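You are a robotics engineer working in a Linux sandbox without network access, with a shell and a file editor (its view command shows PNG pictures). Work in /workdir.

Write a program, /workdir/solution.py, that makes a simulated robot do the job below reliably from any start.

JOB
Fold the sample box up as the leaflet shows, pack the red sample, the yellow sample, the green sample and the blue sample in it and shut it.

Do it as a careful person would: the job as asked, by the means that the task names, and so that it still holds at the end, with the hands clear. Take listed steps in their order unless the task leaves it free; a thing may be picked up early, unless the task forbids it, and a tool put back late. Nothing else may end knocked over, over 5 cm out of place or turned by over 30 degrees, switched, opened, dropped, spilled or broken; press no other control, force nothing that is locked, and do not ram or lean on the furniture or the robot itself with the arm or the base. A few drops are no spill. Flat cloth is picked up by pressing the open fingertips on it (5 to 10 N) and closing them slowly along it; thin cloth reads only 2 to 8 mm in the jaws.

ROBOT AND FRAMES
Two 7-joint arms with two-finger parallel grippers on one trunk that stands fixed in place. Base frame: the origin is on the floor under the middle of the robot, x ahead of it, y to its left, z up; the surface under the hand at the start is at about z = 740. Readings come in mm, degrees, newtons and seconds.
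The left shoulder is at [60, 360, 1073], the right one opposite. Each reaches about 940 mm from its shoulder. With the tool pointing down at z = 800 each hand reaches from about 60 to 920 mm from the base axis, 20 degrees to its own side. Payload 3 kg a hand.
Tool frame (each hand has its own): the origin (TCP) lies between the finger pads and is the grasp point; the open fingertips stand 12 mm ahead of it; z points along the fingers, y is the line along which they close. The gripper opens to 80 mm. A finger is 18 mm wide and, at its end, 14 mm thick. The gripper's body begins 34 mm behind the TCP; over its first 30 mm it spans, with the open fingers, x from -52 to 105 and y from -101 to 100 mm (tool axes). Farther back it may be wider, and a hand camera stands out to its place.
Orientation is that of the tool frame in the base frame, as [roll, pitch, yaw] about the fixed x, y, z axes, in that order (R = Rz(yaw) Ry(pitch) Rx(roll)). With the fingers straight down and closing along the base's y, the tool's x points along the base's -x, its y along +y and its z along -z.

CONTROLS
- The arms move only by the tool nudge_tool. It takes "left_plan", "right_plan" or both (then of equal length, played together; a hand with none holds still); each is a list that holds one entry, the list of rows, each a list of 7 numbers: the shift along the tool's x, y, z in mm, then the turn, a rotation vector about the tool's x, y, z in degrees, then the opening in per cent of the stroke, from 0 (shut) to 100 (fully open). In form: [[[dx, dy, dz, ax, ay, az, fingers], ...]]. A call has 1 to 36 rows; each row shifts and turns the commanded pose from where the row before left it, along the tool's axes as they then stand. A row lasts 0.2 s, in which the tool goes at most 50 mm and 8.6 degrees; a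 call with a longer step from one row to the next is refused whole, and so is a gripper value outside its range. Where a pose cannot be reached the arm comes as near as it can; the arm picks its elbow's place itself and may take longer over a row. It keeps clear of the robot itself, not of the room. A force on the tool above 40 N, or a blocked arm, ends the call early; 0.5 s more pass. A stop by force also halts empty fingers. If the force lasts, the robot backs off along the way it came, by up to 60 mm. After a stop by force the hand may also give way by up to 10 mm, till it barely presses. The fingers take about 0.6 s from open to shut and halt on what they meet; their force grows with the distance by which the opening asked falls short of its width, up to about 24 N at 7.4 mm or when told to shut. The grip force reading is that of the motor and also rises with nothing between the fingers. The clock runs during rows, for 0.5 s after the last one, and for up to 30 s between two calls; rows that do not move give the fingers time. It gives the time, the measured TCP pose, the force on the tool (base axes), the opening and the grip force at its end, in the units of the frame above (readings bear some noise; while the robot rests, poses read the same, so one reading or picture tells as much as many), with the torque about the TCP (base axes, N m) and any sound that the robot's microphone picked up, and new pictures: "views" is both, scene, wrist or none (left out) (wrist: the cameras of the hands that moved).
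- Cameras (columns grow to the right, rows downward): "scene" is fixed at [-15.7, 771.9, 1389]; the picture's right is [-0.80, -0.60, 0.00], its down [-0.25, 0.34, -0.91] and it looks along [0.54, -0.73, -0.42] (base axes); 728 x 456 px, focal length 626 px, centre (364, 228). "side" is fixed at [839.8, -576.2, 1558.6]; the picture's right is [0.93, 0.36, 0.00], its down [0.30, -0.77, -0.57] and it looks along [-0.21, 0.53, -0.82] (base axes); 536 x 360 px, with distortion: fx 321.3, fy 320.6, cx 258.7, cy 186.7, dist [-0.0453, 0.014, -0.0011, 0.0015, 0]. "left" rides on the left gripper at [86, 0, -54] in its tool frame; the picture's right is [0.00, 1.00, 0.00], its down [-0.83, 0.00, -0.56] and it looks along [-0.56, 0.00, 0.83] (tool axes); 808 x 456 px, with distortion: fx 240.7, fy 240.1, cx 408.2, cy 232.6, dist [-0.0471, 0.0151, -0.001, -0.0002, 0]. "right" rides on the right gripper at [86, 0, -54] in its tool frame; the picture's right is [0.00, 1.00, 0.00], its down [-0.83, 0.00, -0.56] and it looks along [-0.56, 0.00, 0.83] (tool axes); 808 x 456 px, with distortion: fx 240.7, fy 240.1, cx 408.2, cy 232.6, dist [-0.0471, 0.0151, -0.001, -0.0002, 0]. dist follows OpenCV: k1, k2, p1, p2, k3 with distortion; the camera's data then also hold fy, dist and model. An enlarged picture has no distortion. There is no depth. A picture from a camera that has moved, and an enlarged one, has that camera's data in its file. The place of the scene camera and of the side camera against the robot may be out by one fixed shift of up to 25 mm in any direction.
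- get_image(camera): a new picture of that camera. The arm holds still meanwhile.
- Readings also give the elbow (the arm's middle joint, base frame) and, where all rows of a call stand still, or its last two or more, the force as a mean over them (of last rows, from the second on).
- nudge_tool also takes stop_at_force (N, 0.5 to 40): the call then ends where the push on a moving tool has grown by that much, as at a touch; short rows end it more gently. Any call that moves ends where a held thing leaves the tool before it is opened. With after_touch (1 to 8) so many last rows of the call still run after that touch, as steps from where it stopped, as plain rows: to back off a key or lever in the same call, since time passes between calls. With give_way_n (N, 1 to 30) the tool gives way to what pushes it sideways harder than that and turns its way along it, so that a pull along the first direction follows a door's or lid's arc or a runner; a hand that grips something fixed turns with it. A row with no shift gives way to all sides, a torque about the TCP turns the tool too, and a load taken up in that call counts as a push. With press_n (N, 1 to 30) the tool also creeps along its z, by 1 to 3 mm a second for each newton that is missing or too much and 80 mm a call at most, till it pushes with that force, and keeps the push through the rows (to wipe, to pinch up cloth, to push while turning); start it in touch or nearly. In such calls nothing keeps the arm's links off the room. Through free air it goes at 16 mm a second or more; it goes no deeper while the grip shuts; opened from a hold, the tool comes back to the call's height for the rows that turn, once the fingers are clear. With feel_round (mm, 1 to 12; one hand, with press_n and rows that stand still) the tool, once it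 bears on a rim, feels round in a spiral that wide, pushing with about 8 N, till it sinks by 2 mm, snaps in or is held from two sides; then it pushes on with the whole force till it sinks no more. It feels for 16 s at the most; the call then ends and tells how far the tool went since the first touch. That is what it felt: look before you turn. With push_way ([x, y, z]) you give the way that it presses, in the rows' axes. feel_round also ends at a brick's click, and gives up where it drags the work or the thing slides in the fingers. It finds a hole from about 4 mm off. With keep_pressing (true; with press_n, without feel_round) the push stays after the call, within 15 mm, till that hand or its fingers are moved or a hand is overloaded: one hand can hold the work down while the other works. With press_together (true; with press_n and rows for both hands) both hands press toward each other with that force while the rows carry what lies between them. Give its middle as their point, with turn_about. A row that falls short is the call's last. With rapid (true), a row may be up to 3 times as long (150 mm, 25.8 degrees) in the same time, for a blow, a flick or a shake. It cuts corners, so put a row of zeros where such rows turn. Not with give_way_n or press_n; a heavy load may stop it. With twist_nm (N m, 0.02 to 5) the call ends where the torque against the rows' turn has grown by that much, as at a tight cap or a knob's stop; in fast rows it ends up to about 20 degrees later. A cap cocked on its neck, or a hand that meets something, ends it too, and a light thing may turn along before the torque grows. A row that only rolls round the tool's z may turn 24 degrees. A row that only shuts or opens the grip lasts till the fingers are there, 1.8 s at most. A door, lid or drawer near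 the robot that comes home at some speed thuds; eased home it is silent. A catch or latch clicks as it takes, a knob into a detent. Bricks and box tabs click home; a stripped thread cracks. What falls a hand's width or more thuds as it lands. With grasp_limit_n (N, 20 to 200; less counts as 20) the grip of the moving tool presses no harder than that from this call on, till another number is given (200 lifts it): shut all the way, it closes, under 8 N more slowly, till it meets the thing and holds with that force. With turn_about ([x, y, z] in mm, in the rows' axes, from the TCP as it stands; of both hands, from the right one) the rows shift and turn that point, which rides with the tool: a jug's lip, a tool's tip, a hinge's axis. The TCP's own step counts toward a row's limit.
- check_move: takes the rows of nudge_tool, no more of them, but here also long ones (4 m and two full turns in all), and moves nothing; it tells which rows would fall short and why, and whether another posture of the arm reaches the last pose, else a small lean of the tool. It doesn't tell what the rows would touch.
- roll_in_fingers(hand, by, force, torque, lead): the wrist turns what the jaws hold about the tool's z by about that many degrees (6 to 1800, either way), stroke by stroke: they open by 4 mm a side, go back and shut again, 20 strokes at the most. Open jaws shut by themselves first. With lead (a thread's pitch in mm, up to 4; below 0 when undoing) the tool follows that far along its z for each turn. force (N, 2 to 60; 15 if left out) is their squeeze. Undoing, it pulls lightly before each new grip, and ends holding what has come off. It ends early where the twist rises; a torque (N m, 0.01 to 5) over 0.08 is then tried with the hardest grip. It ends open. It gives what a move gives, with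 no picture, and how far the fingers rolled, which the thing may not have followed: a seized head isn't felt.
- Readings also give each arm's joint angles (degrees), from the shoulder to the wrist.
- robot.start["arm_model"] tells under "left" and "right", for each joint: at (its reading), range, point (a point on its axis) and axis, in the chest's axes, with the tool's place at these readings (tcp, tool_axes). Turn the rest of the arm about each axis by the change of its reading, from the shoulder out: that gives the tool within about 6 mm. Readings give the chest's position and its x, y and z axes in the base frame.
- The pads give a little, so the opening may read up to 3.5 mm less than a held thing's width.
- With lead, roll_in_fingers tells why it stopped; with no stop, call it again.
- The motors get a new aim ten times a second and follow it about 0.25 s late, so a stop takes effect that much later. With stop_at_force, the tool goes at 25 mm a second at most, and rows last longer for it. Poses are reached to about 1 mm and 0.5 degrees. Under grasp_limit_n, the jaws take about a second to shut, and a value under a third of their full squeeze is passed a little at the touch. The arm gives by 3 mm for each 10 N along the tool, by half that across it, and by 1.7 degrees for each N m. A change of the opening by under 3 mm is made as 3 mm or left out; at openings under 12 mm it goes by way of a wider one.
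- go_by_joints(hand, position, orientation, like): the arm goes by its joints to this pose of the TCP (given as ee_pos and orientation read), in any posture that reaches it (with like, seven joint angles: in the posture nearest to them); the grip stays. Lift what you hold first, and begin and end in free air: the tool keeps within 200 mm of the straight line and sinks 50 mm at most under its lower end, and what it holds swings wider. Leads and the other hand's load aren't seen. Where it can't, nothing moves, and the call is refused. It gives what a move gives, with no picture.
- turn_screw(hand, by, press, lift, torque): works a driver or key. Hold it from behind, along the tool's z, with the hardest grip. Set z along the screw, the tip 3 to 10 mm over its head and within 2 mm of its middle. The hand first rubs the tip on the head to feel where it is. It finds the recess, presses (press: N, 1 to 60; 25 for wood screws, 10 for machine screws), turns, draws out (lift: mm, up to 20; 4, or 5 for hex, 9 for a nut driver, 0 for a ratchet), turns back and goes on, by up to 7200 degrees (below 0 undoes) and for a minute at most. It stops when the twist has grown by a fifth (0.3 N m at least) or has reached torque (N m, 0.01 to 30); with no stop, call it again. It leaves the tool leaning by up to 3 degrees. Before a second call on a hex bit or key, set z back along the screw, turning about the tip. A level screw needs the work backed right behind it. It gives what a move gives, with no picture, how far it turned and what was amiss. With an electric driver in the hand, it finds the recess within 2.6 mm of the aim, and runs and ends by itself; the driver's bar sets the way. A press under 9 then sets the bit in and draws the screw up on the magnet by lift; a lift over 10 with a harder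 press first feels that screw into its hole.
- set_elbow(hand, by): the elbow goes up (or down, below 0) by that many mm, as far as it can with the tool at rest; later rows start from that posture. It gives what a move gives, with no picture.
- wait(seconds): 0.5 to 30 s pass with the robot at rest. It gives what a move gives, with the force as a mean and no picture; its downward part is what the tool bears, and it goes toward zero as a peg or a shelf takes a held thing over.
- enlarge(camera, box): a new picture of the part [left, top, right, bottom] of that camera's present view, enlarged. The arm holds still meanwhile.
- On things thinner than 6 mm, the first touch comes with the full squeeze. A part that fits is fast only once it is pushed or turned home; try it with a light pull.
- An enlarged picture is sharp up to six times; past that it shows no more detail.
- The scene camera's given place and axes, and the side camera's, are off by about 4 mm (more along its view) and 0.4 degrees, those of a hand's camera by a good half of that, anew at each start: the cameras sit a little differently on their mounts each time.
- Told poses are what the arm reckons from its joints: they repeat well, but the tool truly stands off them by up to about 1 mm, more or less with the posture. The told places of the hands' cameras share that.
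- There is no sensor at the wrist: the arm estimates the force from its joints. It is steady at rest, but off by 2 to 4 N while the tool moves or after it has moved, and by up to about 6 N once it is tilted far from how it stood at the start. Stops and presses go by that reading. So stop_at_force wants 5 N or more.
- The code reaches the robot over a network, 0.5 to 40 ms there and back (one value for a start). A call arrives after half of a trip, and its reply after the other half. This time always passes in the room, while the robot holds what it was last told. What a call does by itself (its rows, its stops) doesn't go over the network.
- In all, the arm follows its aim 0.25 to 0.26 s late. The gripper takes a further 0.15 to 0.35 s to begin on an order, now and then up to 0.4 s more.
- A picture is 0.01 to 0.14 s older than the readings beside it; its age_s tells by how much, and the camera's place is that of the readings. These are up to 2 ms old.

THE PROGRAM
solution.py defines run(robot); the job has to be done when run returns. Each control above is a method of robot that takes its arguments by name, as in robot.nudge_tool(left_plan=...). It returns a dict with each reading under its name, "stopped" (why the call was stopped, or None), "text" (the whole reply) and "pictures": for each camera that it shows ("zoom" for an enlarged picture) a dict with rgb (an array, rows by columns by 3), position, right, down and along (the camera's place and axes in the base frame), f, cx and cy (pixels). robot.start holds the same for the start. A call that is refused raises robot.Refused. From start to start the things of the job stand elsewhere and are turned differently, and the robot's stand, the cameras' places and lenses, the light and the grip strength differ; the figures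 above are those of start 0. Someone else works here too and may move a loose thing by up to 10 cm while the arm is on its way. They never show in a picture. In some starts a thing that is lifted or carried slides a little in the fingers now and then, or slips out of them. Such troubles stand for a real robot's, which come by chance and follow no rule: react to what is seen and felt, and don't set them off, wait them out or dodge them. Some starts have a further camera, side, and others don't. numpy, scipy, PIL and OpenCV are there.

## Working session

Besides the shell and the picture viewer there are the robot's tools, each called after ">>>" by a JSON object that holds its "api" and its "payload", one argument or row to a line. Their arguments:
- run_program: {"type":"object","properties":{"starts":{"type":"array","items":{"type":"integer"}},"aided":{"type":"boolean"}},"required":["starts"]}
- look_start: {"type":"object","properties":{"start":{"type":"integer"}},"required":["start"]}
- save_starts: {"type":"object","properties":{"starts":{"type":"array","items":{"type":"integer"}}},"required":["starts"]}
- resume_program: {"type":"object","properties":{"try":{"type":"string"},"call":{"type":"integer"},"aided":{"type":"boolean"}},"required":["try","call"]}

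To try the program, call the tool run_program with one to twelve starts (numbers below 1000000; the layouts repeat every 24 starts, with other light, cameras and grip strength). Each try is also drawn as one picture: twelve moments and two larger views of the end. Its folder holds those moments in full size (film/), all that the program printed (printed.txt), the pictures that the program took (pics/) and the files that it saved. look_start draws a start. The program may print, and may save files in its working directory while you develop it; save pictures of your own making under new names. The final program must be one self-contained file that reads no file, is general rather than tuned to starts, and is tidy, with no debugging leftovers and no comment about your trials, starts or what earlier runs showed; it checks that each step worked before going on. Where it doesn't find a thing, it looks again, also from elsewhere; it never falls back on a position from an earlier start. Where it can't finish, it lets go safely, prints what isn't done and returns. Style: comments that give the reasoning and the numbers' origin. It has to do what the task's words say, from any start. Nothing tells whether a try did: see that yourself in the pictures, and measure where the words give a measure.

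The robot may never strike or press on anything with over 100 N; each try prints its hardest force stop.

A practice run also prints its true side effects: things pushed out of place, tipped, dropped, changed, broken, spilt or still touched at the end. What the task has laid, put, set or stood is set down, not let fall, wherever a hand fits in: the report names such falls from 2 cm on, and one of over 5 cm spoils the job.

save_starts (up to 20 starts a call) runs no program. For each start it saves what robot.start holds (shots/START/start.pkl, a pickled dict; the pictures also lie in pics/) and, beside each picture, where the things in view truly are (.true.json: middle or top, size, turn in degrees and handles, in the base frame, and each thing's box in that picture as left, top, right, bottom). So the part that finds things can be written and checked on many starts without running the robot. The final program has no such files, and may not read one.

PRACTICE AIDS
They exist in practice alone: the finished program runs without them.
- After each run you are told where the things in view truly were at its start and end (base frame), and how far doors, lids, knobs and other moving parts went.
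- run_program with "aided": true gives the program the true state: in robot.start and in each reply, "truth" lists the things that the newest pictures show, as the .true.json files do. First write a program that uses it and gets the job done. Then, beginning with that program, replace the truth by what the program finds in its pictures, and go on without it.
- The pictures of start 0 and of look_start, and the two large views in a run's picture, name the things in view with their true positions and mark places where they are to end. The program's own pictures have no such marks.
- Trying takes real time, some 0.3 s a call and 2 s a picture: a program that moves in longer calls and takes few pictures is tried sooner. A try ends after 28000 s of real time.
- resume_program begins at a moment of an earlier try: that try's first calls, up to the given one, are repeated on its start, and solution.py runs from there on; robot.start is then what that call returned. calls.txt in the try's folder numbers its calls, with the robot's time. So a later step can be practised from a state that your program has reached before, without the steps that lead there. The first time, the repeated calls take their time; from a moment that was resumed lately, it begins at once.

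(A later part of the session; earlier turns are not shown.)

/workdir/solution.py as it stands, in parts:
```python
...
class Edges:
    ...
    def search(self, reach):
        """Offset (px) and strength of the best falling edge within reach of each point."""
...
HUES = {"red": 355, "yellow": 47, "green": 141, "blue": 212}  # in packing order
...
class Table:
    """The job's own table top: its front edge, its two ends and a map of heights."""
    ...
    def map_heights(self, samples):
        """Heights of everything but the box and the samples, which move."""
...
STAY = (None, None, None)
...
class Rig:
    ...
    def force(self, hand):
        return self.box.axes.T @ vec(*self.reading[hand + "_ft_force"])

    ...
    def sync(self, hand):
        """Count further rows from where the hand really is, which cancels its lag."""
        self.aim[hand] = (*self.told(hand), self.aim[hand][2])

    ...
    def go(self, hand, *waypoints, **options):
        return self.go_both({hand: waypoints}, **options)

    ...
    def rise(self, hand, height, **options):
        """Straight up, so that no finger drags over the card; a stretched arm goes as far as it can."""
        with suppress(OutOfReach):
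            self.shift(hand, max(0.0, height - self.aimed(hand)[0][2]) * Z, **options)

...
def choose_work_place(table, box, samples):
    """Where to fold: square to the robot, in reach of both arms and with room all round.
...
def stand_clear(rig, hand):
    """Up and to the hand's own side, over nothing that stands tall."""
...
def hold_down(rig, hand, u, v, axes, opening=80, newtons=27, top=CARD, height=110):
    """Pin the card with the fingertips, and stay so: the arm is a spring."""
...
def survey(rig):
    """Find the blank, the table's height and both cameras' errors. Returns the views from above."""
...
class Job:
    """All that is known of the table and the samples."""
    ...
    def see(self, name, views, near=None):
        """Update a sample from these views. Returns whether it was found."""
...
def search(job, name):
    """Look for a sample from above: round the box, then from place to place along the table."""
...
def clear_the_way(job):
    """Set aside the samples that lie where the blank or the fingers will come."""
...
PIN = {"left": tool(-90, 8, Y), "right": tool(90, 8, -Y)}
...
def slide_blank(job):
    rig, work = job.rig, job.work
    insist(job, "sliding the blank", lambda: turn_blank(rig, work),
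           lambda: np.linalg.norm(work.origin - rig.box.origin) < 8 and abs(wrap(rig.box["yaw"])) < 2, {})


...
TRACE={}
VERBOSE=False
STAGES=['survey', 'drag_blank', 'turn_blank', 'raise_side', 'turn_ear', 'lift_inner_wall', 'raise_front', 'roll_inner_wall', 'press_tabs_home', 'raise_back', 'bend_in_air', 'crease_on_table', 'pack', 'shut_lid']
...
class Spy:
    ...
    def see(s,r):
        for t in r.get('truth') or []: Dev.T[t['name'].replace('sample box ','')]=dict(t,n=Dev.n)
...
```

```bash
cd /workdir; cat src/80* src/90*; cat dev.py build.py
```

```text
# ---------------------------------------------------------------------------
# The back wall and the lid with its wings and flap
# ---------------------------------------------------------------------------

HIGH = 230.0  # clears the lid when it stands up
# For the wings and the flap: a point on the crease, the way out, the way along the crease.
HEMS = {("wing", 1): (vec(LID_U, -216, 0), X, -Y), ("wing", -1): (vec(-LID_U, -216, 0), -X, -Y),
        "flap": (vec(0, FLAP_V, 0), -Y, -X)}
LEANING = {"back": (-2, 95), "lid": (-4, 100)}


def raise_back(rig, work, length):
    """Tip the tray toward the left hand, so that the right gets a finger under the lid's end.

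    length is how far that end lies from the back wall's crease.
    """
    def tipped(angle, opening=0):
        pivot, turn = vec(0, HALF_V + CARD / 2, 0), rot(X, -angle)
        return pivot + turn @ (vec(-20, 68.5, 40) - pivot), turn @ tool(0), opening

    axes, opening = tool(0, 40, -Y), 60 if rig.box["flap"] < 20 else 80

    def hook(v, z):
        """The tip of the lower pad at (v, z)."""
        return vec(20, v, z) - TIP * axes[:, 2] + opening / 2 * axes[:, 1], axes, opening

    def arc(angle, radius=length - 20):
        c, s = cos_sin(angle)
        return hook(-HALF_V - radius * c, radius * s)

    rig.hover("right", hook(-85 - length, 0), HIGH)
    come_over(rig, "left", tipped(0, 40), 110)
    rig.descend("left", tipped(0, 40))
    rig.grip("left", 0)
    if not 5 < rig.width("left") < 13:
        raise Trouble("the front wall is not in the jaws")
    # The hold serves to set the box square again, which the folding has nudged.
    rig.box = rig.box.changed({key: work[key] for key in PLACE})
    rig.go("left", tipped(0), step=6, turn=3)
    rig.hover("right", hook(-85 - length, 0), HIGH)
    rig.go("left", *sweep(tipped, 0, 15, 5), step=5, turn=3)
    rig.go("right", hook(-80 - length, 75), step=20)
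    rig.sync("right")
    under = 21 if rig.box["flap"] < 20 else 24
    hooked = 32 if rig.box["flap"] < 20 else 45
    rig.go("right", arc(under), *sweep(arc, under, hooked, 3), step=10)
    rig.go("left", *sweep(tipped, 15, 0, 5), (tipped(0)[0] - 3 * Z, None, None), step=4, turn=3)
    rig.go("right", *sweep(arc, hooked, 98, 12), step=12)
    rig.wait(SET_TIME)
    rig.go("right", *sweep(arc, 98, 37, 9), arc(37, length + 30), arc(50, length + 80), step=15)
    rig.grip("left", 50)
    rig.rise("left", 110, step=20)
    rig.box = rig.box.changed({"back": 41, "lid": 9})


def bend_in_air(rig, name):
    """Pinch a wing or the flap of the leaning lid and turn the hand about its crease."""
    hinge, outward, along = HEMS[name]
    # The fingers come 30 degrees off a wing's crease: any squarer, the arm would not reach.
    cone, aside = (90, 0) if name == "flap" else (30, FINGER_HALF)
    flip = 180 * (name == ("wing", -1))  # keeps the last joint off its end

    def pinch(back, angle, lift=0.0, opening=0):
        c, s = cos_sin(angle)
        spoke = c * outward + s * Z
        c, s = cos_sin(cone)
        behind, x = c * along + s * spoke, s * along - c * spoke
        turn, shift = unfold({"back": back})["lid"]
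        return (turn @ (hinge + 24 * spoke + lift * Z + TIP * behind - aside * x) + shift,
                turn @ np.stack([x, np.cross(x, behind), -behind], 1) @ rot(Z, flip), opening)

    rig.hover("right", pinch(35, 45, 60, 80), HIGH)
    hold_down(rig, "left", 0, 28, PIN["left"])
    # The open hand comes down half turned and a little too deep, so the lid meets its pad.
    lean = rig.box["back"] + 0.75 * rig.box["lid"] - 10
    rig.go("right", pinch(lean, 45, 60, 80), step=20)
    rig.sync("right")
    rig.go("right", pinch(lean, 45, 0, 80), step=10)
    rig.grip("right", 0)
    if not 0.5 < rig.width("right") < 6:
        raise Trouble("the card is not in the jaws")
    # By the flap, which comes last, the lid is laid down again.
    end = 0 if name == "flap" else 45
    rig.go("right", *sweep(pinch, (lean, 45), (end, 98), 8), step=12)
    rig.wait(5 if name == "flap" else 0.5)
    rig.grip("right", 50)
    rig.shift("right", -60 * rig.aimed("right")[1][:, 2], step=20)
    rig.rise("left", 110, step=20)
    rig.box = rig.box.changed({name: 50, **({"back": 6, "lid": 5} if name == "flap" else {})})


def crease_on_table(rig, name):
    """Lay a wing or the flap over onto the lid with one fingertip, the table backing the lid."""
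    hinge, outward, _ = HEMS[name]
    # A wing must keep 95 degrees to pass inside the side. The flap must keep under 90: the
    # box has no latch, and only the flap's spring against the front wall holds the lid.
    if name == "flap":
        axes, lead, furthest = tool(0), 2, 128
    else:
        axes, lead, furthest, hinge = tool(90), 5, 165, hinge + 36 * Y

    def pad(out, z):
        """The outer pad so far beyond the crease, its tip so far above it."""
        return hinge + (out - 25) * outward + (z + TIP + CARD / 2) * Z, axes, 50

    def against(angle):
        """Leading a little, since the pushed lid gives way."""
        c, s = cos_sin(angle)
        return pad(26 * c + CARD / 2 * s - lead * min(1, (180 - angle) / 60), 26 * s - CARD / 2 * c)

    rig.hover("right", pad(42, 0), 130)
    hold_down(rig, "left", 0, 28, PIN["left"])
    glance(rig, ["right"])
    # The pad takes the cut edge 10 mm above its tip, and by it draws the lid down flat.
    edge = on_panel(name, rig.box.state, hinge + FLAP * outward) - hinge
    out, z = edge @ outward, edge[2] - CARD / 2 - 10
    rig.descend("right", pad(out + 16, z))
    rig.go("right", pad(out - 3, z), *sweep(against, 80, furthest, 8), step=4)
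    rig.wait(SET_TIME)
    rig.go("right", *sweep(against, furthest, 90, 6), pad(12, 28), step=8)
    step_off(rig, "right", 100)
    rig.box = rig.box.changed({name: 0.59 * furthest})


def fold_lid(job):
    """Back wall up, wings and flap in. They set only on the table, so the wall goes up twice."""
    rig, work = job.rig, job.work

    def leaning():
        return rig.box["back"] > 25

    insist(job, "raising the back wall", lambda: raise_back(rig, work, -FLAP_V + FLAP - HALF_V), leaning, LEANING, HIGH)
    for name in HEMS:
        insist(job, "bending a wing or the flap", lambda: bend_in_air(rig, name),
               lambda: rig.box[name] > 35, {**LEANING, name: (-4, 110)}, HIGH)
    for name, least in (("flap", 64), (("wing", 1), 91), (("wing", -1), 91)):
        insist(job, "creasing a wing or the flap", lambda: crease_on_table(rig, name),
               lambda: rig.box[name] > least, {name: (20, 130)})
    insist(job, "raising the back wall", lambda: raise_back(rig, work, -FLAP_V - HALF_V), leaning, LEANING, HIGH)


def shut_lid(rig):
    """The right hand swings the lid over while the left steadies the box, then tucks the flap in."""
    def on_lid(back, lid, lean=30):
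        """The shut fingertips on the lid's outer face, 95 mm from its crease."""
        axes = tool(90, lean, -Y)
        turn, shift = unfold({"back": back, "lid": lid})["lid"]
        point = turn @ vec(0, LID_V - 95, -CARD / 2) + shift
        return point - TIP * axes[:, 2] - 7.5 * abs(turn[:, 2] @ axes[:, 0]) * turn[:, 2], axes, 0

    def corner(v, z):
        """The left hand, leaning back, with its fingertips' lowest corner at (v, z)."""
        axes = tool(-90, 25, Y)
        return vec(0, v, z) - axes @ vec(-FINGER_HALF, 0, TIP), axes, 80

    def on_flap(angle):
        _, v, z = on_panel("flap", {"back": 90.5, "lid": 69, "flap": angle}, (0, FLAP_V - FLAP, -CARD / 2))
        return corner(v - 1.2, z - 2.7)

    back, lid = rig.box["back"] - 5, rig.box["lid"] - 4
    lean = np.clip(80 - 0.52 * (back + lid), 30, 60)
    behind, axes, _ = on_lid(back, lid, lean)
    rig.hover("right", (behind + vec(0, -45, 100), axes, 0), HIGH)
    hold_down(rig, "left", 0, 70, tool(-90, 45, Y), newtons=20, top=RIM)
    behind, axes, _ = on_lid(back, lid, lean)
    rig.go("right", (behind + vec(0, -45, 100), axes, 0), (behind + vec(0, -40, 5), axes, 0), step=20)
    rig.sync("right")
    upright = min(lid + 8, 58)
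    rig.go("right", on_lid(back, lid, lean), *sweep(on_lid, (back, lid, lean), (88, upright, 30), 8),
           *sweep(on_lid, (88, upright), (90.5, 58), 6), step=12)
    # Straight up first: a finger that slid on the wall would drag the box along.
    rig.shift("left", 12 * Z, step=4)
    rig.shift("left", 40 * Y, step=10)
    rig.go("left", corner(95, 62), step=5)
    rig.go("right", on_lid(90.5, 69), step=6)
    rig.go("left", on_flap(rig.box["flap"]), *sweep(on_flap, rig.box["flap"], 102, 5), step=3, hold=1)
    for angle in (75, 81):
        rig.go("right", on_lid(90, angle), step=4, hold=1)
        if rig.force("right")[2] > 15:
            raise Trouble("the lid jams")
    rig.shift("left", vec(0, 30, 10), step=10)
    rig.shift("left", vec(0, 60, 60), step=20)
    # A little past level: the lid comes up again by some degrees.
    for angle in (86, 90, 93, 96):
        rig.go("right", on_lid(90, angle), step=4, hold=1)
        if rig.force("right")[2] > 12:
            break
    rig.wait(SET_TIME)
    rig.go("right", on_lid(90, 88), on_lid(90, 80), step=2)
    rig.shift("right", vec(0, -50, 80), step=10)
    rig.box = rig.box.changed({"back": 88, "lid": 93, "flap": 86})
# ---------------------------------------------------------------------------
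# The job
# ---------------------------------------------------------------------------

def get_ready(job):
    """Find everything, make room and slide the blank to where both arms can work on it."""
    rig = job.rig
    overview = survey(rig)
    job.table = Table(overview, rig.box)
    for name in HUES:
        if not job.see(name, overview):
            search(job, name)
    job.table.map_heights(job.samples.values())
    job.work = choose_work_place(job.table, rig.box, job.samples.values())
    clear_the_way(job)
    slide_blank(job)
    stand_clear(rig, "right")
    rig.sink["left"] += feel_height(rig, "left", 0, 95, tool(-90))


def pack_all(job):
    """Pack the samples in their order, until one look into the box shows all four."""
    for _ in range(3):
        for name in HUES:
            pack(job, name)
        views = inspect(job.rig, LEANING, HIGH)
        for name in HUES:
            if not job.see(name, views):
                search(job, name)
        if all(job.is_packed(name) for name in HUES):
            return
    raise Trouble("the samples do not all stay in the box")


def shut(job):
    rig = job.rig
    insist(job, "shutting the lid", lambda: shut_lid(rig),
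           lambda: rig.box["back"] > 80 and rig.box["back"] + rig.box["lid"] > 172, LEANING, HIGH)


def run(robot):
    job = Job(robot)
    steps = [("finding the things", lambda: get_ready(job)),
             ("folding the tray", lambda: fold_tray(job)),
             ("folding the lid", lambda: fold_lid(job)),
             ("packing the samples", lambda: pack_all(job)),
             ("shutting the lid", lambda: shut(job))]
    while steps:
        try:
            steps[0][1]()
        except Exception as trouble:  # whatever the cause, the hands have to let go
            print(f"Stopped at: {trouble}. Not done: {', '.join(what for what, _ in steps)}.")
            let_go(job.rig)
            return
        del steps[0]
    print("The box is folded, packed and shut.")

# ======================= development wrapper (not part of the program) =======================
import pickle, base64, traceback, time, zlib
np.set_printoptions(precision=1, suppress=True, linewidth=220)
SHORT={('side',-1):'NS',('side',1):'FS',('ear',-1,1):'NFE',('ear',1,1):'FFE',('ear',-1,-1):'NBE',('ear',1,-1):'FBE','front':'FW','top':'WT','inner':'IW','back':'BW','lid':'LID','flap':'FL',('wing',-1):'NW',('wing',1):'FWG'}
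TRUE={'right side':'NS','left side':'FS','right front ear':'NFE','left front ear':'FFE','right back ear':'NBE','left back ear':'FBE','front wall':'FW','wall top':'WT','inner wall':'IW','back wall':'BW','lid':'LID','lid flap':'FL','right lid wing':'NW','left lid wing':'FWG'}
class Dev:
    n=0; T={}; rig=None; looks=[]; gap=(99,); trace=False; points={}; t0=time.time(); fmax=(0,)
class Spy:
    def __init__(s,robot): s.r=robot; s.start=robot.start; s.Refused=robot.Refused; s.see(robot.start)
    def see(s,r):
        for t in r.get('truth') or []: Dev.T[t['name'].replace('sample box ','')]=dict(t,n=Dev.n)
    def __getattr__(s,name):
        def call(**k):
            if Dev.trace and name=='nudge_tool': k['views']='wrist'
            r=getattr(s.r,name)(**k)
            Dev.n+=1
            s.see(r)
            if name=='go_by_joints': print(f'  #{Dev.n} unwind',k['hand'],np.round(Dev.rig.reading[k['hand']+'_joint angles'][:3]),'->',np.round(r[k['hand']+'_joint angles'][:3]),r['stopped'] or '')
            if name=='set_elbow' and (VERBOSE or r['stopped']): print(f'  #{Dev.n} elbow',k,np.round(Dev.rig.reading[k['hand']+'_joint angles'][:5]),'->',np.round(r[k['hand']+'_joint angles'][:5]),r['stopped'] or '')
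            if 'left_joint angles' in r: Dev.extra.setdefault('calls',[]).append((Dev.n,name,{k:v for k,v in r.items() if k.startswith(('left_','right_','stopped'))},'other arm' in r['text']))
            if name=='nudge_tool':
                ex=[l for l in r['text'].split('\n') if not l.startswith(('t:','left_','right_','chest','stops so','left joints','right joints','truth','picture','hardest')) and l.strip()]
                if ex and not ('stop_at_force' in k and len(ex)==1): print(f'  #{Dev.n} TXT',[e[:170] for e in ex])
                if Dev.trace:
                    g=Dev.rig; g.reading=r; f=lambda v:','.join(f'{x:.0f}' for x in v)
                    print(f'  #{Dev.n}',*[f"{h[0]}({f(g.at(h))}) F({f(g.force(h))}) w{g.width(h):.0f}" for h in HANDS if h+'_plan' in k],true_line(Dev.trace))
            return r
        return call
def true_line(only=None):
    if 'sample box' not in Dev.T: return ''
    b=Dev.T['sample box']
    return ' '.join(f"{v}{Dev.T[k]['now']:.0f}" for k,v in TRUE.items() if k in Dev.T and Dev.T[k]['n']==Dev.n and abs(Dev.T[k]['now'])>.5 and (only is True or not only or v in only))+f" |{b['centre'][0]:.0f},{b['centre'][1]:.0f},{b['centre'][2]-741:.0f} y{wrap(b['yaw']-180):.0f} t{b['tilt']}"
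def true_state():
    if 'sample box' not in Dev.T: return None
    b=Dev.T['sample box']; inv={v:k for k,v in SHORT.items()}
    return {'x':b['centre'][0],'y':b['centre'][1],'z':740.,'yaw':wrap(b['yaw']-180),**{inv[v]:Dev.T[k]['now'] for k,v in TRUE.items() if k in Dev.T}}
def pack_view(v):
    d={k:x for k,x in v.__dict__.items() if k not in('colour','pale','hands','rgb')}; d['mount']=v.mount.copy()
    d['png']=cv2.imencode('.png',v.rgb)[1]; d['handposes']=v.handposes; return d
_View_init=View.__init__
def _vi(s,picture,mount,own,other): _View_init(s,picture,mount,own,other); s.handposes=(own,other); s.n=Dev.n
View.__init__=_vi
_fit_box=fit_box
def fit_box(box,views,scans):
    t=time.time(); r=_fit_box(box,views,scans); T=true_state()
    Dev.looks.append(dict(n=Dev.n,prior=box.state,views=[pack_view(v) for v in views],scans=scans,fit=r and r.state,truth=T))
    e=r or box; sup=support(e,views)
    line=f"#{Dev.n} look{len(views)} {'ok' if r else 'NONE'} {sup[0]}/{sup[1]} {time.time()-t:.0f}s "
    if T:
        line+=f"d({e['x']-T['x']:.1f},{e['y']-T['y']:.1f},{e['yaw']-T['yaw']:.1f}) "+' '.join(f"{SHORT[k]}{e[k]:.0f}/{T[k]:.0f}" for k in SHORT if k in T and (k in scans or abs(e[k]-T[k])>3))
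    else: line+=f"({e['x']:.1f},{e['y']:.1f},{e['yaw']:.1f}) "+' '.join(f"{SHORT[k]}{e[k]:.0f}" for k in SHORT if k in scans or abs(e[k]-box[k])>3)
    if len(views)>1 or not r or VERBOSE or np.linalg.norm(e.origin-box.origin)>4: print(line)
    return r
_BODY=[block(-22,22,-100,100,-100,-34),block(-32,32,-102,102,-100,-55),block(-52,-28,-17,17,-80,-46),block(74,112,-15,15,-80,-47),block(-48,48,-48,48,-260,-100)]
def hand_gap(a,b):
    pts=np.vstack([HAND_POINTS,finger_points(a[2])])@a[1].T+a[0]; q=(pts-b[0])@b[1]
    S=_BODY+[block(-9,9,s*b[2]/2,s*(b[2]/2+15),-34,12) for s in(-1,1)]
    return min((q@x.normals.T-x.offsets).max(1).min() for x in S)
_paths=Rig.paths
def _p(s,routes,step,turn):
    P=_paths(s,routes,step,turn); n=len(next(iter(P.values())))
    for i in range(n):
        a,b=[(q[0]+s.offset(h),q[1],q[2]) for h in HANDS for q in [P[h][i] if h in P else s.aim[h]]]
        if np.linalg.norm(a[0]-b[0])<330:
            g=min(hand_gap(a,b),hand_gap(b,a))
            if g<Dev.gap[0]: Dev.gap=(g,Dev.n+1)
    return P
Rig.paths=_p
def stage(name):
    f=globals()[name]
    def w(*a,**k):
        job=Dev.job; tag=name+str([x for x in a[1:] if isinstance(x,(int,str,tuple))] or '')
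        Dev.points[Dev.n]=(tag,job_state(job)); Dev.gap=(99,); n0=Dev.n; old=Dev.trace
        if name in TRACE: Dev.trace=TRACE[name]
        print(f'>> #{Dev.n} {tag} t={job.rig.reading["t"]:.0f} real={time.time()-Dev.t0:.0f}')
        try: return f(*a,**k)
        finally:
            Dev.trace=old
            if Dev.gap[0]<12: print('   hand gap',round(Dev.gap[0]),'at',Dev.gap[1])
    globals()[name]=w
def job_state(job):
    g=job.rig; d=dict(box=g.box.state,mount=g.mount,sink=g.sink,aim=g.aim,clicks=g.clicks)
    for k,v in job.__dict__.items():
        if k=='table' and v is not None: d[k]={a:b for a,b in v.__dict__.items() if a in('level','edge','right_end','left_end','heights')}
        elif k=='samples': d[k]={a:b and (b.foot,b.yaw,b.slope,b.roll) for a,b in v.items()}
        elif k=='work' and v is not None: d[k]=v.state
        elif k!='rig': d[k]=v
    return zlib.compress(pickle.dumps(d))
def load_state(job,blob):
    d=pickle.loads(zlib.decompress(base64.b64decode(blob))); g=job.rig
    g.box=Box(d.pop('box')); g.mount=d.pop('mount'); g.sink=d.pop('sink'); g.aim=d.pop('aim'); g.clicks=d.pop('clicks')
    for k,v in d.items():
        if k=='table' and v is not None: job.table=Table.__new__(Table); job.table.__dict__.update(v)
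        elif k=='samples': job.samples={a:b and Sample(*b) for a,b in v.items()}
        elif k=='work' and v is not None: job.work=Box(v)
        else: setattr(job,k,v)
for _n in STAGES:
    if _n in globals(): stage(_n)
_Job_init=Job.__init__
def _ji(s,robot):
    _Job_init(s,robot); Dev.job=s; Dev.rig=s.rig
    if RESUME: load_state(s,RESUME[1]); Dev.n=RESUME[0]
Job.__init__=_ji
_run=run
def run(robot):
    Dev.n=0; Dev.T={}; Dev.looks=[]; Dev.points={}; Dev.t0=time.time(); Dev.extra={}
    try: (globals().get('experiment') or _run)(Spy(robot))
    except Exception: print(traceback.format_exc()[-900:])
    finally:
        print('END',Dev.n,true_line(),f'real={time.time()-Dev.t0:.0f}')
        pickle.dump(dict(looks=Dev.looks,points=Dev.points,extra=Dev.extra,T=Dev.T),open('data.pkl','wb'))
        print('\n'*4000)
_see=Job.see
def _s(job,name,views,near=None):
    t=time.time(); ok=_see(job,name,views,near); T=Dev.T.get(name+' sample'); s=job.samples.get(name)
    Dev.extra.setdefault('sees',[]).append(dict(n=Dev.n,name=name,views=[pack_view(v) for v in views],box=job.rig.box.state,ok=ok,fit=s and (s.foot,s.yaw),truth=T))
    if ok and (s.roll or s.slope or (T and T['tilt']>10)) and views[0].pose()[0][2]<1200 and np.linalg.norm(s.foot-views[0].pose()[0])<450: print(f'#{Dev.n} see{len(views)} {name}',s.foot+MIDDLE,f'yaw{s.yaw:.0f} slope{s.slope:.0f} roll{wrap(s.roll):.0f}',T and (T['centre'],T['yaw'],T['tilt']))
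    elif len(views)==2 and near is not None and (not ok or not T or np.linalg.norm(s.foot[:2]-T['centre'][:2])<25): pass
    elif not ok: print(f'#{Dev.n} see {name} NONE')
    elif T:
        d=s.foot[:2]-T['centre'][:2]; a=wrap(s.yaw-T['yaw'],180)
        if VERBOSE or np.linalg.norm(d)>5 or abs(a)>6: print(f"#{Dev.n} see {name} d({d[0]:.1f},{d[1]:.1f},{a:.0f}) tilt{T.get('tilt')} {time.time()-t:.0f}s")
    elif VERBOSE: print(f'#{Dev.n} see {name}',s.foot,round(s.yaw))
    return ok
Job.see=_s
_carry=carry
def carry(job,name,plan):
    h,g,o,t=plan; s=job.samples[name]
    print(f"   {h} cost{g.cost:.0f}{' E' if g.size>50 else ''} askew{g.askew} aside{g.aside} lean{np.degrees(np.arccos(-g.axes[2,2])):.0f} open{o} ({s.foot[0]:.0f},{s.foot[1]:.0f})->({t.foot[0]:.0f},{t.foot[1]:.0f},{t.yaw:.0f})")
    r=_carry(job,name,plan); T=Dev.T.get(name+' sample')
    if T: print('   off',np.array(T['centre'])-t.foot,round(wrap(T['yaw']-t.yaw,180)),'tilt',T.get('tilt'),true_line(['BW']))
    return r
_mh=Table.map_heights
def _m(s,samples):
    _mh(s,samples); Dev.extra['table']=dict(views=[pack_view(v) for v in s.views],box=Dev.rig.box.state,heights=s.heights,samples={k:(v.foot,v.yaw) for k,v in Dev.job.samples.items()})
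    print(f'   edge{s.edge:.0f} ends {s.right_end:.0f} {s.left_end:.0f}')
Table.map_heights=_m
#!/usr/bin/env python3
"""build.py [final] [--resume RUN CALL] [--exp FILE] [--trace name=A,B ...] [-v]"""
import sys,glob,pickle,base64,py_compile
a=sys.argv[1:]
src='\n\n'.join(open(f).read().rstrip('\n')+'\n' for f in sorted(glob.glob('/workdir/src/*.py')))
src=src.replace('import Rotation\n\n\n#','import Rotation\n\n#')
if 'final' not in a:
    res=None; tr={}; ex=''
    if '--resume' in a:
        i=a.index('--resume'); P=pickle.load(open(glob.glob(f'/workdir/runs/{a[i+1]}*/data.pkl')[0],'rb'))['points']; n=int(a[i+2])
        res=(n,base64.b64encode(P[n][1]).decode()); print('resume at',n,P[n][0])
    if '--exp' in a: ex=open(a[a.index('--exp')+1]).read()
    for x in a:
        if '=' in x: k,v=x.split('='); tr[k]=v.split(',') if v else True
    st='survey drag_blank turn_blank raise_side turn_ear lift_inner_wall raise_front roll_inner_wall press_tabs_home raise_back bend_in_air crease_on_table pack shut_lid'.split()
    src+=f'\nRESUME={res!r}\nTRACE={tr!r}\nVERBOSE={"-v" in a}\nSTAGES={st!r}\n'+open('/workdir/dev.py').read()+ex
open('/workdir/solution.py','w').write(src); py_compile.compile('/workdir/solution.py',doraise=True); print(len(src.splitlines()),'lines')
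```

```bash
cd /workdir; cat spikes.py; ls runs | tail -40; for r in 079 081; do python3 spikes.py $r; done
```

```text
import sys,glob,re; from core import *
for d in sorted(glob.glob('/workdir/runs/*/data.pkl')):
    run=d.split('/')[-2]
    if int(run[:3])<int(sys.argv[1]): continue
    D=pickle.load(open(d,'rb')); C=D['extra'].get('calls',[]); f=lambda v:','.join(f'{x:.0f}' for x in v)
    for i,(n,name,r,_) in enumerate(C):
        s=r['stopped'] or ''
        if 'its limit' not in s or not i: continue
        h='left' if 'left hand' in s else 'right'; p=C[i-1][2]
        Ls=[l for l in D['looks'] if l['n']<=n and l['fit']]
        if not Ls: continue
        box=Box(Ls[-1]['fit']); st=[v[0] for k,v in D['points'].items() if k<n][-1:]
        ax=Rotation.from_euler('xyz',p[h+'_orientation'],degrees=True).as_matrix()
        print(run,n,st and st[0][:22],h[0],re.search(r'at (\d+) N',s).group(1)+'N','row',re.search(r'row (\d+)',s) and re.search(r'row (\d+)',s).group(1),f"({f(box.from_base(p[h+'_ee_pos']))})->({f(box.from_base(r[h+'_ee_pos']))}) F({f(vec(*p[h+'_ft_force'])@box.axes)}) w{p[h+'_width']:.0f} lean{np.degrees(np.arccos(-ax[2,2])):.1f}")
072_start6
073_start11
073_start13
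073_start16
073_start2
073_start4
073_start6
074_start11
074_start2
074_start4
074_start6
075_start16
076_start4
077_start4
078_start4
079_start12
079_start14
079_start15
079_start17
079_start18
079_start19
079_start20
079_start3
079_start5
079_start7
079_start8
079_start9
080_start8
081_start1
081_start10
081_start21
081_start22
081_start23
081_start29
081_start32
081_start35
081_start36
081_start37
081_start40
081_start44
079_start18 115 raise_side[1] l 40N row 2 (-29,51,16)->(-29,52,16) F(-6,5,24) w80 lean7.9
079_start20 382 roll_inner_wall r 40N row 3 (0,-124,15)->(1,-124,15) F(-7,-3,25) w80 lean0.2
079_start20 415 roll_inner_wall r 246N row 3 (1,-125,15)->(5,-125,15) F(-4,-1,28) w80 lean0.1
079_start3 455 bend_in_air['flap'] l 42N row 1 (3,22,16)->(3,21,16) F(-7,6,25) w80 lean7.9
079_start5 114 raise_side[1] l 40N row 2 (-28,53,16)->(-28,53,16) F(-4,6,25) w80 lean7.8
079_start5 328 roll_inner_wall r 396N row 5 (0,-125,15)->(1,-121,15) F(-8,-1,26) w80 lean0.0
079_start8 166 raise_side[-1] l 40N row 2 (27,51,16)->(25,51,17) F(3,2,22) w79 lean8.0
079_start8 415 roll_inner_wall l 42N row 4 (4,60,58)->(5,59,58) F(-9,11,28) w34 lean0.8
079_start8 444 roll_inner_wall l 44N row 2 (2,61,58)->(3,60,58) F(-11,13,36) w30 lean0.7
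079_start8 471 roll_inner_wall l 40N row 3 (0,69,56)->(1,68,57) F(-6,10,16) w37 lean0.8
079_start8 498 roll_inner_wall l 43N row 2 (4,61,58)->(5,61,57) F(-10,9,36) w29 lean0.8
079_start8 527 roll_inner_wall l 53N row 2 (4,64,57)->(5,63,57) F(-9,14,34) w28 lean0.7
081_start29 248 lift_inner_wall r 192N row 12 (0,-145,16)->(0,-146,16) F(-10,2,25) w80 lean7.7
081_start37 311 lift_inner_wall r 199N row 13 (1,-145,16)->(4,-146,16) F(-8,2,26) w80 lean7.4
081_start29 248 lift_inner_wall r 192N row 12 (0,-145,16)->(0,-146,16) F(-10,2,25) w80 lean7.7
081_start37 311 lift_inner_wall r 199N row 13 (1,-145,16)->(4,-146,16) F(-8,2,26) w80 lean7.4
```

```bash
cd /workdir; cat /tmp/c.py; ls runs/081_start29 runs/081_start29/film; sed -n 238,252p runs/081_start29/calls.txt | cut -c1-400; grep -v '^$' runs/081_start29/printed.txt | sed -n 1,60p | cut -c1-260
```

```text
import sys; sys.path.insert(0,'/workdir')
from core import *
D=load_run(sys.argv[1]); a,b=int(sys.argv[2]),int(sys.argv[3]); h=sys.argv[4]
f=lambda v:','.join(f'{x:.0f}' for x in v)
for n,name,r,_ in D['extra']['calls']:
    if a<=n<=b and name!='get_image': print(n,name[:5],f(r[h+'_ee_pos']),'|',f(r[h+'_orientation']),'F',f(r[h+'_ft_force']),'w%.0f'%r[h+'_width'],'J',f(r[h+'_joint angles']),(r['stopped'] or '')[:60])
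runs/081_start29:
calls.txt
data.pkl
film
film.png
pics
printed.txt
solution.py

runs/081_start29/film:
00_0s.png
01_42s.png
02_104s.png
03_154s.png
04_255s.png
05_366s.png
06_565s.png
07_782s.png
08_980s.png
09_1154s.png
10_1424s.png
11_1598s.png
238 505.6 s nudge_tool
239 507.5 s nudge_tool
240 507.5 s get_image
241 508.9 s set_elbow
242 510.7 s nudge_tool
243 513.5 s nudge_tool
244 515.2 s nudge_tool
245 516.4 s nudge_tool
246 516.4 s get_image
247 518.5 s nudge_tool
248 521.4 s nudge_tool
249 524.1 s nudge_tool
250 525.6 s nudge_tool
251 526.3 s nudge_tool
252 529.0 s nudge_tool
>> #0 survey t=0 real=0
   edge552 ends -528 184
>> #28 drag_blank t=45 real=82
#45 look2 ok 689/689 0s d(1.4,1.7,-0.3) 
>> #45 turn_blank t=84 real=126
#69 look2 ok 692/692 0s d(0.6,1.4,-0.3) 
  #72 unwind right [-35.  -9.  24.] -> [-12.  -8.   1.] 
>> #78 raise_side[1] t=150 real=202
  #104 unwind left [-32.  -4.  55.] -> [ 4. -3. 20.] 
#108 look2 ok 703/711 3s d(0.6,0.9,-0.5) FS88/88 FFE-20/-19 FBE-20/-19
>> #108 raise_side[-1] t=219 real=292
#138 look2 ok 620/627 0s d(1.3,0.9,-0.4) NS88/88 NFE-19/-20 NBE-20/-20
>> #138 turn_ear[-1, -1] t=295 real=375
#163 look2 ok 584/595 1s d(1.1,1.0,-0.2) NBE92/90
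>> #163 turn_ear[1, -1] t=348 real=432
#187 look2 ok 558/560 0s d(1.0,1.7,-0.2) FBE94/93
>> #187 turn_ear[-1, 1] t=396 real=489
   hand gap -7 at 200
  #208 unwind left [-34.  -5.  58.] -> [-1. -3. 25.] 
#212 look2 ok 560/563 0s d(0.5,1.0,0.1) NFE81/81
>> #212 turn_ear[1, 1] t=444 real=552
   hand gap -6 at 226
#237 look2 ok 537/540 1s d(0.4,1.5,0.1) FFE83/82
>> #237 lift_inner_wall t=497 real=623
lifting the inner wall: stopped in row 12 (right hand): the force on the tool passed its limit at 192 N (the readings are from after the stop); the commanded pose is now the measured one
#256 look2 ok 537/541 0s d(0.5,0.9,-0.2) WT1/0
>> #256 lift_inner_wall t=536 real=663
#276 look2 ok 535/539 0s d(1.4,0.9,-0.2) WT18/18
>> #276 raise_front t=580 real=716
   hand gap 5 at 287
#296 look2 ok 520/528 1s d(1.1,1.0,-0.1) FW38/37 WT31/31
>> #296 roll_inner_wall t=630 real=775
  #326 TXT ['heard: click, click']
#335 look2 ok 447/454 0s d(1.0,0.8,-0.1) FW91/89 WT79/81
>> #335 raise_back t=710 real=885
   hand gap 9 at 348
  #358 unwind right [-31.  12.  46.] -> [-4.  9. 18.] 
#359 look2 ok 429/446 0s d(0.9,1.8,0.0) NS86/90 BW44/45 LID2/0
>> #359 bend_in_air[('wing', 1)] t=775 real=985
#380 look2 ok 434/457 0s d(1.4,2.0,0.2) NS85/90 BW43/44 LID1/-0 FWG52/51
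>> #380 bend_in_air[('wing', -1)] t=821 real=1042
#401 look2 ok 435/454 1s d(0.4,2.2,-0.2) NS86/90 BW44/45 LID0/-1 NW51/51
#401 see blue d(-17.2,-21.4,-4) tilt0 1s
>> #401 bend_in_air['flap'] t=867 real=1093
#422 look2 ok 452/461 7s d(1.0,1.8,-0.2) NS86/90 BW8/9 LID0/-0 FL58/55
>> #422 crease_on_table['flap'] t=916 real=1157
  #441 unwind left [-34.  -4.  58.] -> [ 5. -3. 19.] 
#445 look2 ok 430/442 1s d(1.1,1.5,-0.3) FL78/76
>> #445 crease_on_table[('wing', 1)] t=973 real=1216
#468 look2 ok 427/446 1s d(1.5,1.6,-0.5) FWG96/95
>> #468 crease_on_table[('wing', -1)] t=1028 real=1270
#491 look2 ok 443/464 0s d(0.6,1.9,0.0) NW96/95
>> #491 raise_back t=1082 real=1321
   hand gap -8 at 504
#514 look2 ok 427/458 8s d(0.7,1.0,0.4) NS86/90 BW45/45 LID3/1 FWG99/95
#514 see blue d(-16.8,-20.9,-4) tilt0 2s
>> #514 pack['red'] t=1142 real=1405
   right cost9 E askew0 aside0 lean30 open80 (828,-4)->(757,-21,180)
  #529 TXT ['stopped in row 9 (right hand): the held thing left the tool; the commanded pose is now the measured one']
moving the red sample: stopped in row 9 (right hand): the held thing left the tool; the commanded pose is now the measured one
```

```bash
cd /workdir; cat calls.py; python3 calls.py 081_start29 243 251; echo; python3 calls.py 081_start37 306 313; echo; python3 calls.py 079_start5 320 330; echo;  python3 calls.py 079_start20 376 384;  python3 calls.py 079_start20 410 417
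```

```text
import sys; from core import *
D=load_run(sys.argv[1]); a,b=int(sys.argv[2]),int(sys.argv[3]); hs=[h for h in HANDS if len(sys.argv)<5 or h[0] in sys.argv[4]]
for n,name,r,_ in D['extra']['calls']:
    if a<=n<=b:
        L=[l for l in D['looks'] if l['n']<=n and l['fit']][-1]; box=Box(L['fit']); f=lambda v:','.join(f'{x:.0f}' for x in v)
        print(n,name[:5],*[f"{h[0]}({f(box.from_base(r[h+'_ee_pos']))}) F({f(vec(*r[h+'_ft_force'])@box.axes)}) w{r[h+'_width']:.0f}" for h in hs],(r['stopped'] or '')[:60])
243 nudge l(-2,184,109) F(-3,0,0) w0 r(-0,-144,19) F(0,0,-2) w80 
244 nudge l(-2,184,110) F(-3,0,0) w0 r(-0,-145,16) F(-9,1,20) w80 
245 nudge l(-2,184,110) F(-3,0,0) w0 r(-0,-145,16) F(-10,1,25) w80 
247 nudge l(-1,183,55) F(-3,-1,1) w0 r(0,-145,16) F(-10,2,25) w80 
248 nudge l(-1,183,14) F(-2,0,-2) w0 r(0,-146,16) F(-1,-1,3) w80 stopped in row 12 (right hand): the force on the tool passed
249 nudge l(-1,183,150) F(-2,-1,1) w0 r(-1,-147,150) F(-1,2,-1) w80 
250 nudge l(-0,244,150) F(-2,-1,-0) w0 r(-0,-206,150) F(-0,2,-0) w80 
251 nudge l(-0,243,150) F(-2,-1,0) w0 r(-0,-206,150) F(-0,2,-0) w80 

306 nudge l(2,187,112) F(-0,3,0) w0 r(0,-144,16) F(-10,3,27) w80 
308 nudge l(2,186,56) F(-1,2,1) w0 r(1,-144,16) F(-10,3,27) w80 
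309 nudge l(1,186,12) F(-0,2,3) w0 r(1,-144,16) F(-10,3,27) w80 
310 nudge l(2,178,12) F(-3,12,5) w0 r(1,-145,16) F(-8,2,26) w80 
311 nudge l(2,167,35) F(1,5,1) w0 r(4,-146,16) F(-1,2,5) w80 stopped in row 13 (right hand): the force on the tool passed
312 nudge l(1,168,169) F(-2,1,1) w0 r(3,-146,149) F(1,1,-1) w80 
313 nudge l(1,227,169) F(-1,3,1) w0 r(4,-206,148) F(-2,-1,2) w80 

321 set_e l(3,184,121) F(0,1,0) w38 r(-0,-126,110) F(1,0,0) w80 
322 nudge l(3,184,121) F(0,1,0) w38 r(-1,-125,55) F(-1,1,-0) w80 
323 nudge l(3,184,121) F(0,1,0) w38 r(0,-125,17) F(-0,0,0) w80 
324 nudge l(3,184,121) F(0,1,0) w38 r(1,-125,15) F(-8,-2,21) w80 
325 nudge l(3,185,121) F(0,1,0) w38 r(1,-125,15) F(-8,-1,25) w80 
327 nudge l(3,185,100) F(-0,1,1) w38 r(0,-125,15) F(-8,-1,26) w80 
328 nudge l(3,183,90) F(1,2,-1) w38 r(1,-121,15) F(0,1,5) w80 stopped in row 5 (right hand): the force on the tool passed 
329 nudge l(2,183,226) F(-0,1,-0) w38 r(1,-122,148) F(0,0,-0) w80 
330 nudge l(2,243,225) F(1,2,0) w38 r(1,-182,148) F(-0,1,0) w80 

376 nudge l(1,183,84) F(0,2,-1) w38 r(-0,-124,15) F(-8,-2,25) w80 
377 nudge l(1,80,63) F(-0,0,5) w38 r(-0,-124,15) F(-8,-3,26) w80 
378 nudge l(1,72,60) F(1,3,4) w34 r(0,-124,15) F(-8,-2,26) w80 
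379 nudge l(1,67,57) F(0,2,4) w37 r(0,-124,15) F(-7,-2,25) w80 
380 nudge l(1,64,53) F(0,3,5) w34 r(0,-124,15) F(-8,-3,26) w80 
381 nudge l(1,62,50) F(0,3,9) w31 r(0,-124,15) F(-7,-3,25) w80 
382 nudge l(2,60,50) F(0,0,1) w27 r(1,-124,15) F(2,-2,2) w79 stopped in row 3 (right hand): the force on the tool passed 
383 nudge l(1,61,183) F(0,-1,-2) w26 r(0,-125,150) F(1,1,-3) w80 
384 nudge l(2,121,184) F(1,-0,-0) w26 r(1,-185,149) F(1,1,-3) w80 
410 nudge l(-1,60,32) F(-1,-3,2) w32 r(1,-126,15) F(-5,-1,28) w80 
411 nudge l(-0,56,28) F(-0,-2,-0) w42 r(1,-126,15) F(-5,-1,28) w80 
412 nudge l(0,56,22) F(1,-2,0) w42 r(1,-126,15) F(-5,-1,28) w80 
413 nudge l(0,56,19) F(1,-5,-1) w38 r(1,-126,15) F(-5,-1,28) w80 
414 nudge l(0,59,18) F(2,-5,-0) w31 r(1,-125,15) F(-4,-1,28) w80 
415 nudge l(1,61,18) F(-1,2,2) w19 r(5,-125,15) F(3,1,0) w79 stopped in row 3 (right hand): the force on the tool passed 
416 nudge l(1,61,151) F(-0,0,-1) w23 r(4,-125,150) F(2,0,-2) w80 
417 nudge l(1,121,153) F(1,-0,-2) w23 r(4,-185,150) F(1,3,-1) w80 
```

```bash
cd /workdir; sed -n 318,330p runs/079_start5/calls.txt; sed -n 376,384p runs/079_start20/calls.txt;  sed -n 410,417p runs/079_start20/calls.txt; sed -n 306,313p runs/081_start37/calls.txt; grep -n -A12 'roll_inner_wall t' runs/079_start5/printed.txt | head -30 | cut -c1-200; grep -n -A8 'roll_inner_wall t' runs/079_start20/printed.txt | head -40 | cut -c1-200
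```

```text
318 660.4 s nudge_tool
319 661.9 s nudge_tool
320 661.9 s get_image
321 663.1 s set_elbow
322 664.2 s nudge_tool
323 666.9 s nudge_tool
324 668.6 s nudge_tool
325 669.8 s nudge_tool
326 669.8 s get_image
327 670.7 s nudge_tool
328 672.2 s nudge_tool
329 674.5 s nudge_tool
330 676.0 s nudge_tool
376 749.8 s nudge_tool
377 756.1 s nudge_tool
378 757.9 s nudge_tool
379 759.6 s nudge_tool
380 761.2 s nudge_tool
381 762.9 s nudge_tool
382 763.9 s nudge_tool
383 766.3 s nudge_tool
384 767.6 s nudge_tool
410 821.1 s nudge_tool
411 822.8 s nudge_tool
412 824.4 s nudge_tool
413 825.9 s nudge_tool
414 827.2 s nudge_tool
415 828.2 s nudge_tool
416 830.7 s nudge_tool
417 832.3 s nudge_tool
306 626.3 s nudge_tool
307 626.3 s get_image
308 628.5 s nudge_tool
309 631.4 s nudge_tool
310 633.3 s nudge_tool
311 636.3 s nudge_tool
312 638.8 s nudge_tool
313 640.3 s nudge_tool
36:>> #317 roll_inner_wall t=652 real=997
37-rolling the inner wall in: stopped in row 5 (right hand): the force on the tool passed its limit at 396 N (the readings are from after the stop); the commanded pose is now the measured one
38-#336 look2 ok 484/527 12s d(-1.9,-1.3,-0.2) FW39/37 WT31/32
39->> #336 drag_blank t=685 real=1048
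40-#352 look2 ok 498/548 4s d(-1.0,-1.3,-0.3) FW38/36 WT29/32
41:>> #352 roll_inner_wall t=721 real=1097
42-  #383 TXT ['heard: click, click']
43-#391 look2 ok 434/455 1s d(-1.0,-0.6,-0.2) FW91/89 WT79/80
44->> #391 raise_back t=802 real=1237
45-   hand gap 9 at 404
46-#414 look2 ok 425/445 0s d(-2.2,-0.3,0.3) NS86/90 BW43/44 LID2/0
47->> #414 bend_in_air[('wing', 1)] t=868 real=1347
48-#435 look2 ok 430/449 0s d(-1.1,-0.4,0.0) NS86/90 BW43/44 LID0/-1 FWG54/53
49->> #435 bend_in_air[('wing', -1)] t=913 real=1405
50-#456 look2 ok 435/455 1s d(-1.9,-0.2,0.3) NS86/90 BW43/44 LID2/0 NW49/50
51->> #456 bend_in_air['flap'] t=960 real=1469
52-#477 look2 ok 449/457 1s d(-2.3,-0.5,0.4) NS87/90 BW6/6 LID-0/-0 FL58/55
53->> #477 crease_on_table['flap'] t=1007 real=1538
41:>> #365 roll_inner_wall t=728 real=1110
42-  #382 TXT ['stopped in row 3 (right hand): the force on the tool passed its limit at 40 N (the readings are from after the stop); the commanded pose is now the measured one']
43-rolling the inner wall in: stopped in row 3 (right hand): the force on the tool passed its limit at 40 N (the readings are from after the stop); the commanded pose is now the measured one
44-  #388 unwind right [-33.  10.  41.] -> [-3.  8. 11.] 
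45-#391 look2 ok 490/509 4s d(-0.3,-0.4,0.1) FW51/51 WT62/56 IW1/8
46:>> #391 roll_inner_wall t=779 real=1193
47-  #415 TXT ['stopped in row 3 (right hand): the force on the tool passed its limit at 246 N (the readings are from after the stop); the commanded pose is now the measured one']
48-rolling the inner wall in: stopped in row 3 (right hand): the force on the tool passed its limit at 246 N (the readings are from after the stop); the commanded pose is now the measured one
49-  #423 unwind right [-43.  11.  51.] -> [-6.  7. 14.] 
50-#424 look2 NONE 21/514 11s d(76.8,-273.4,-2.2) FW51/88 WT62/83 IW1/78
51-#426 look2 NONE 36/496 9s d(75.8,-273.4,-2.2) FW51/88 WT62/83 IW1/78
52-#428 look2 NONE 24/479 19s d(75.8,-273.4,-2.2) FW51/88 WT62/83 IW1/78
53-Stopped at: the box is not to be seen. Not done: folding the tray, folding the lid, packing the samples, shutting the lid.
54-END 430 NS91 FS90 NFE90 FFE90 NBE92 FBE90 FW88 WT83 IW78 BW-1 |525,91,250 y0 t22 real=1407
```

```bash
cd /workdir; cp -r src /tmp/src_ctx12_a
cat > /tmp/e6.py <<'E'

def experiment(robot):
    job=Job(robot); rig=job.rig
    overview = survey(rig)
    job.table = Table(overview, rig.box)
    for name in HUES:
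        if not job.see(name, overview): search(job, name)
    job.table.map_heights(job.samples.values())
    job.work = choose_work_place(job.table, rig.box, job.samples.values())
    clear_the_way(job); slide_blank(job)
    stand_clear(rig,'left')
    rng=np.random.default_rng(int(rig.box['y']*100)%1000)
    C={'lid80':(-145,80),'lid45':(-145,45),'back80':(-96,80),'back45':(-96,45)}
    res={k:[0,[]] for k in C}
    for k in range(24):
        tag=list(C)[k%4]; v,o=C[tag]; t0=None
        try:
            hold_down(rig,'right',rng.uniform(-2,2),v+rng.uniform(-4,4),PIN['right'],opening=o,height=70)
            t0=rig.reading['t']; F=rig.force('right')
            rig.go('right',STAY,hold=143)
        except Trouble as e:
            m=re.search(r'at (\d+) N',str(e)); res[tag][1].append((m.group(1) if m else str(e)[:30],'down' if t0 is None else round(rig.reading['t']-t0)))
            rig.sync('right')
        if t0: res[tag][0]+=round(rig.reading['t']-t0)
        rig.rise('right',70,step=20)
    print('RES',res,F)
E
./build.py --exp /tmp/e6.py; sed -i 's/^VERBOSE=False/VERBOSE=False/' solution.py
```

```text
2391 lines
```

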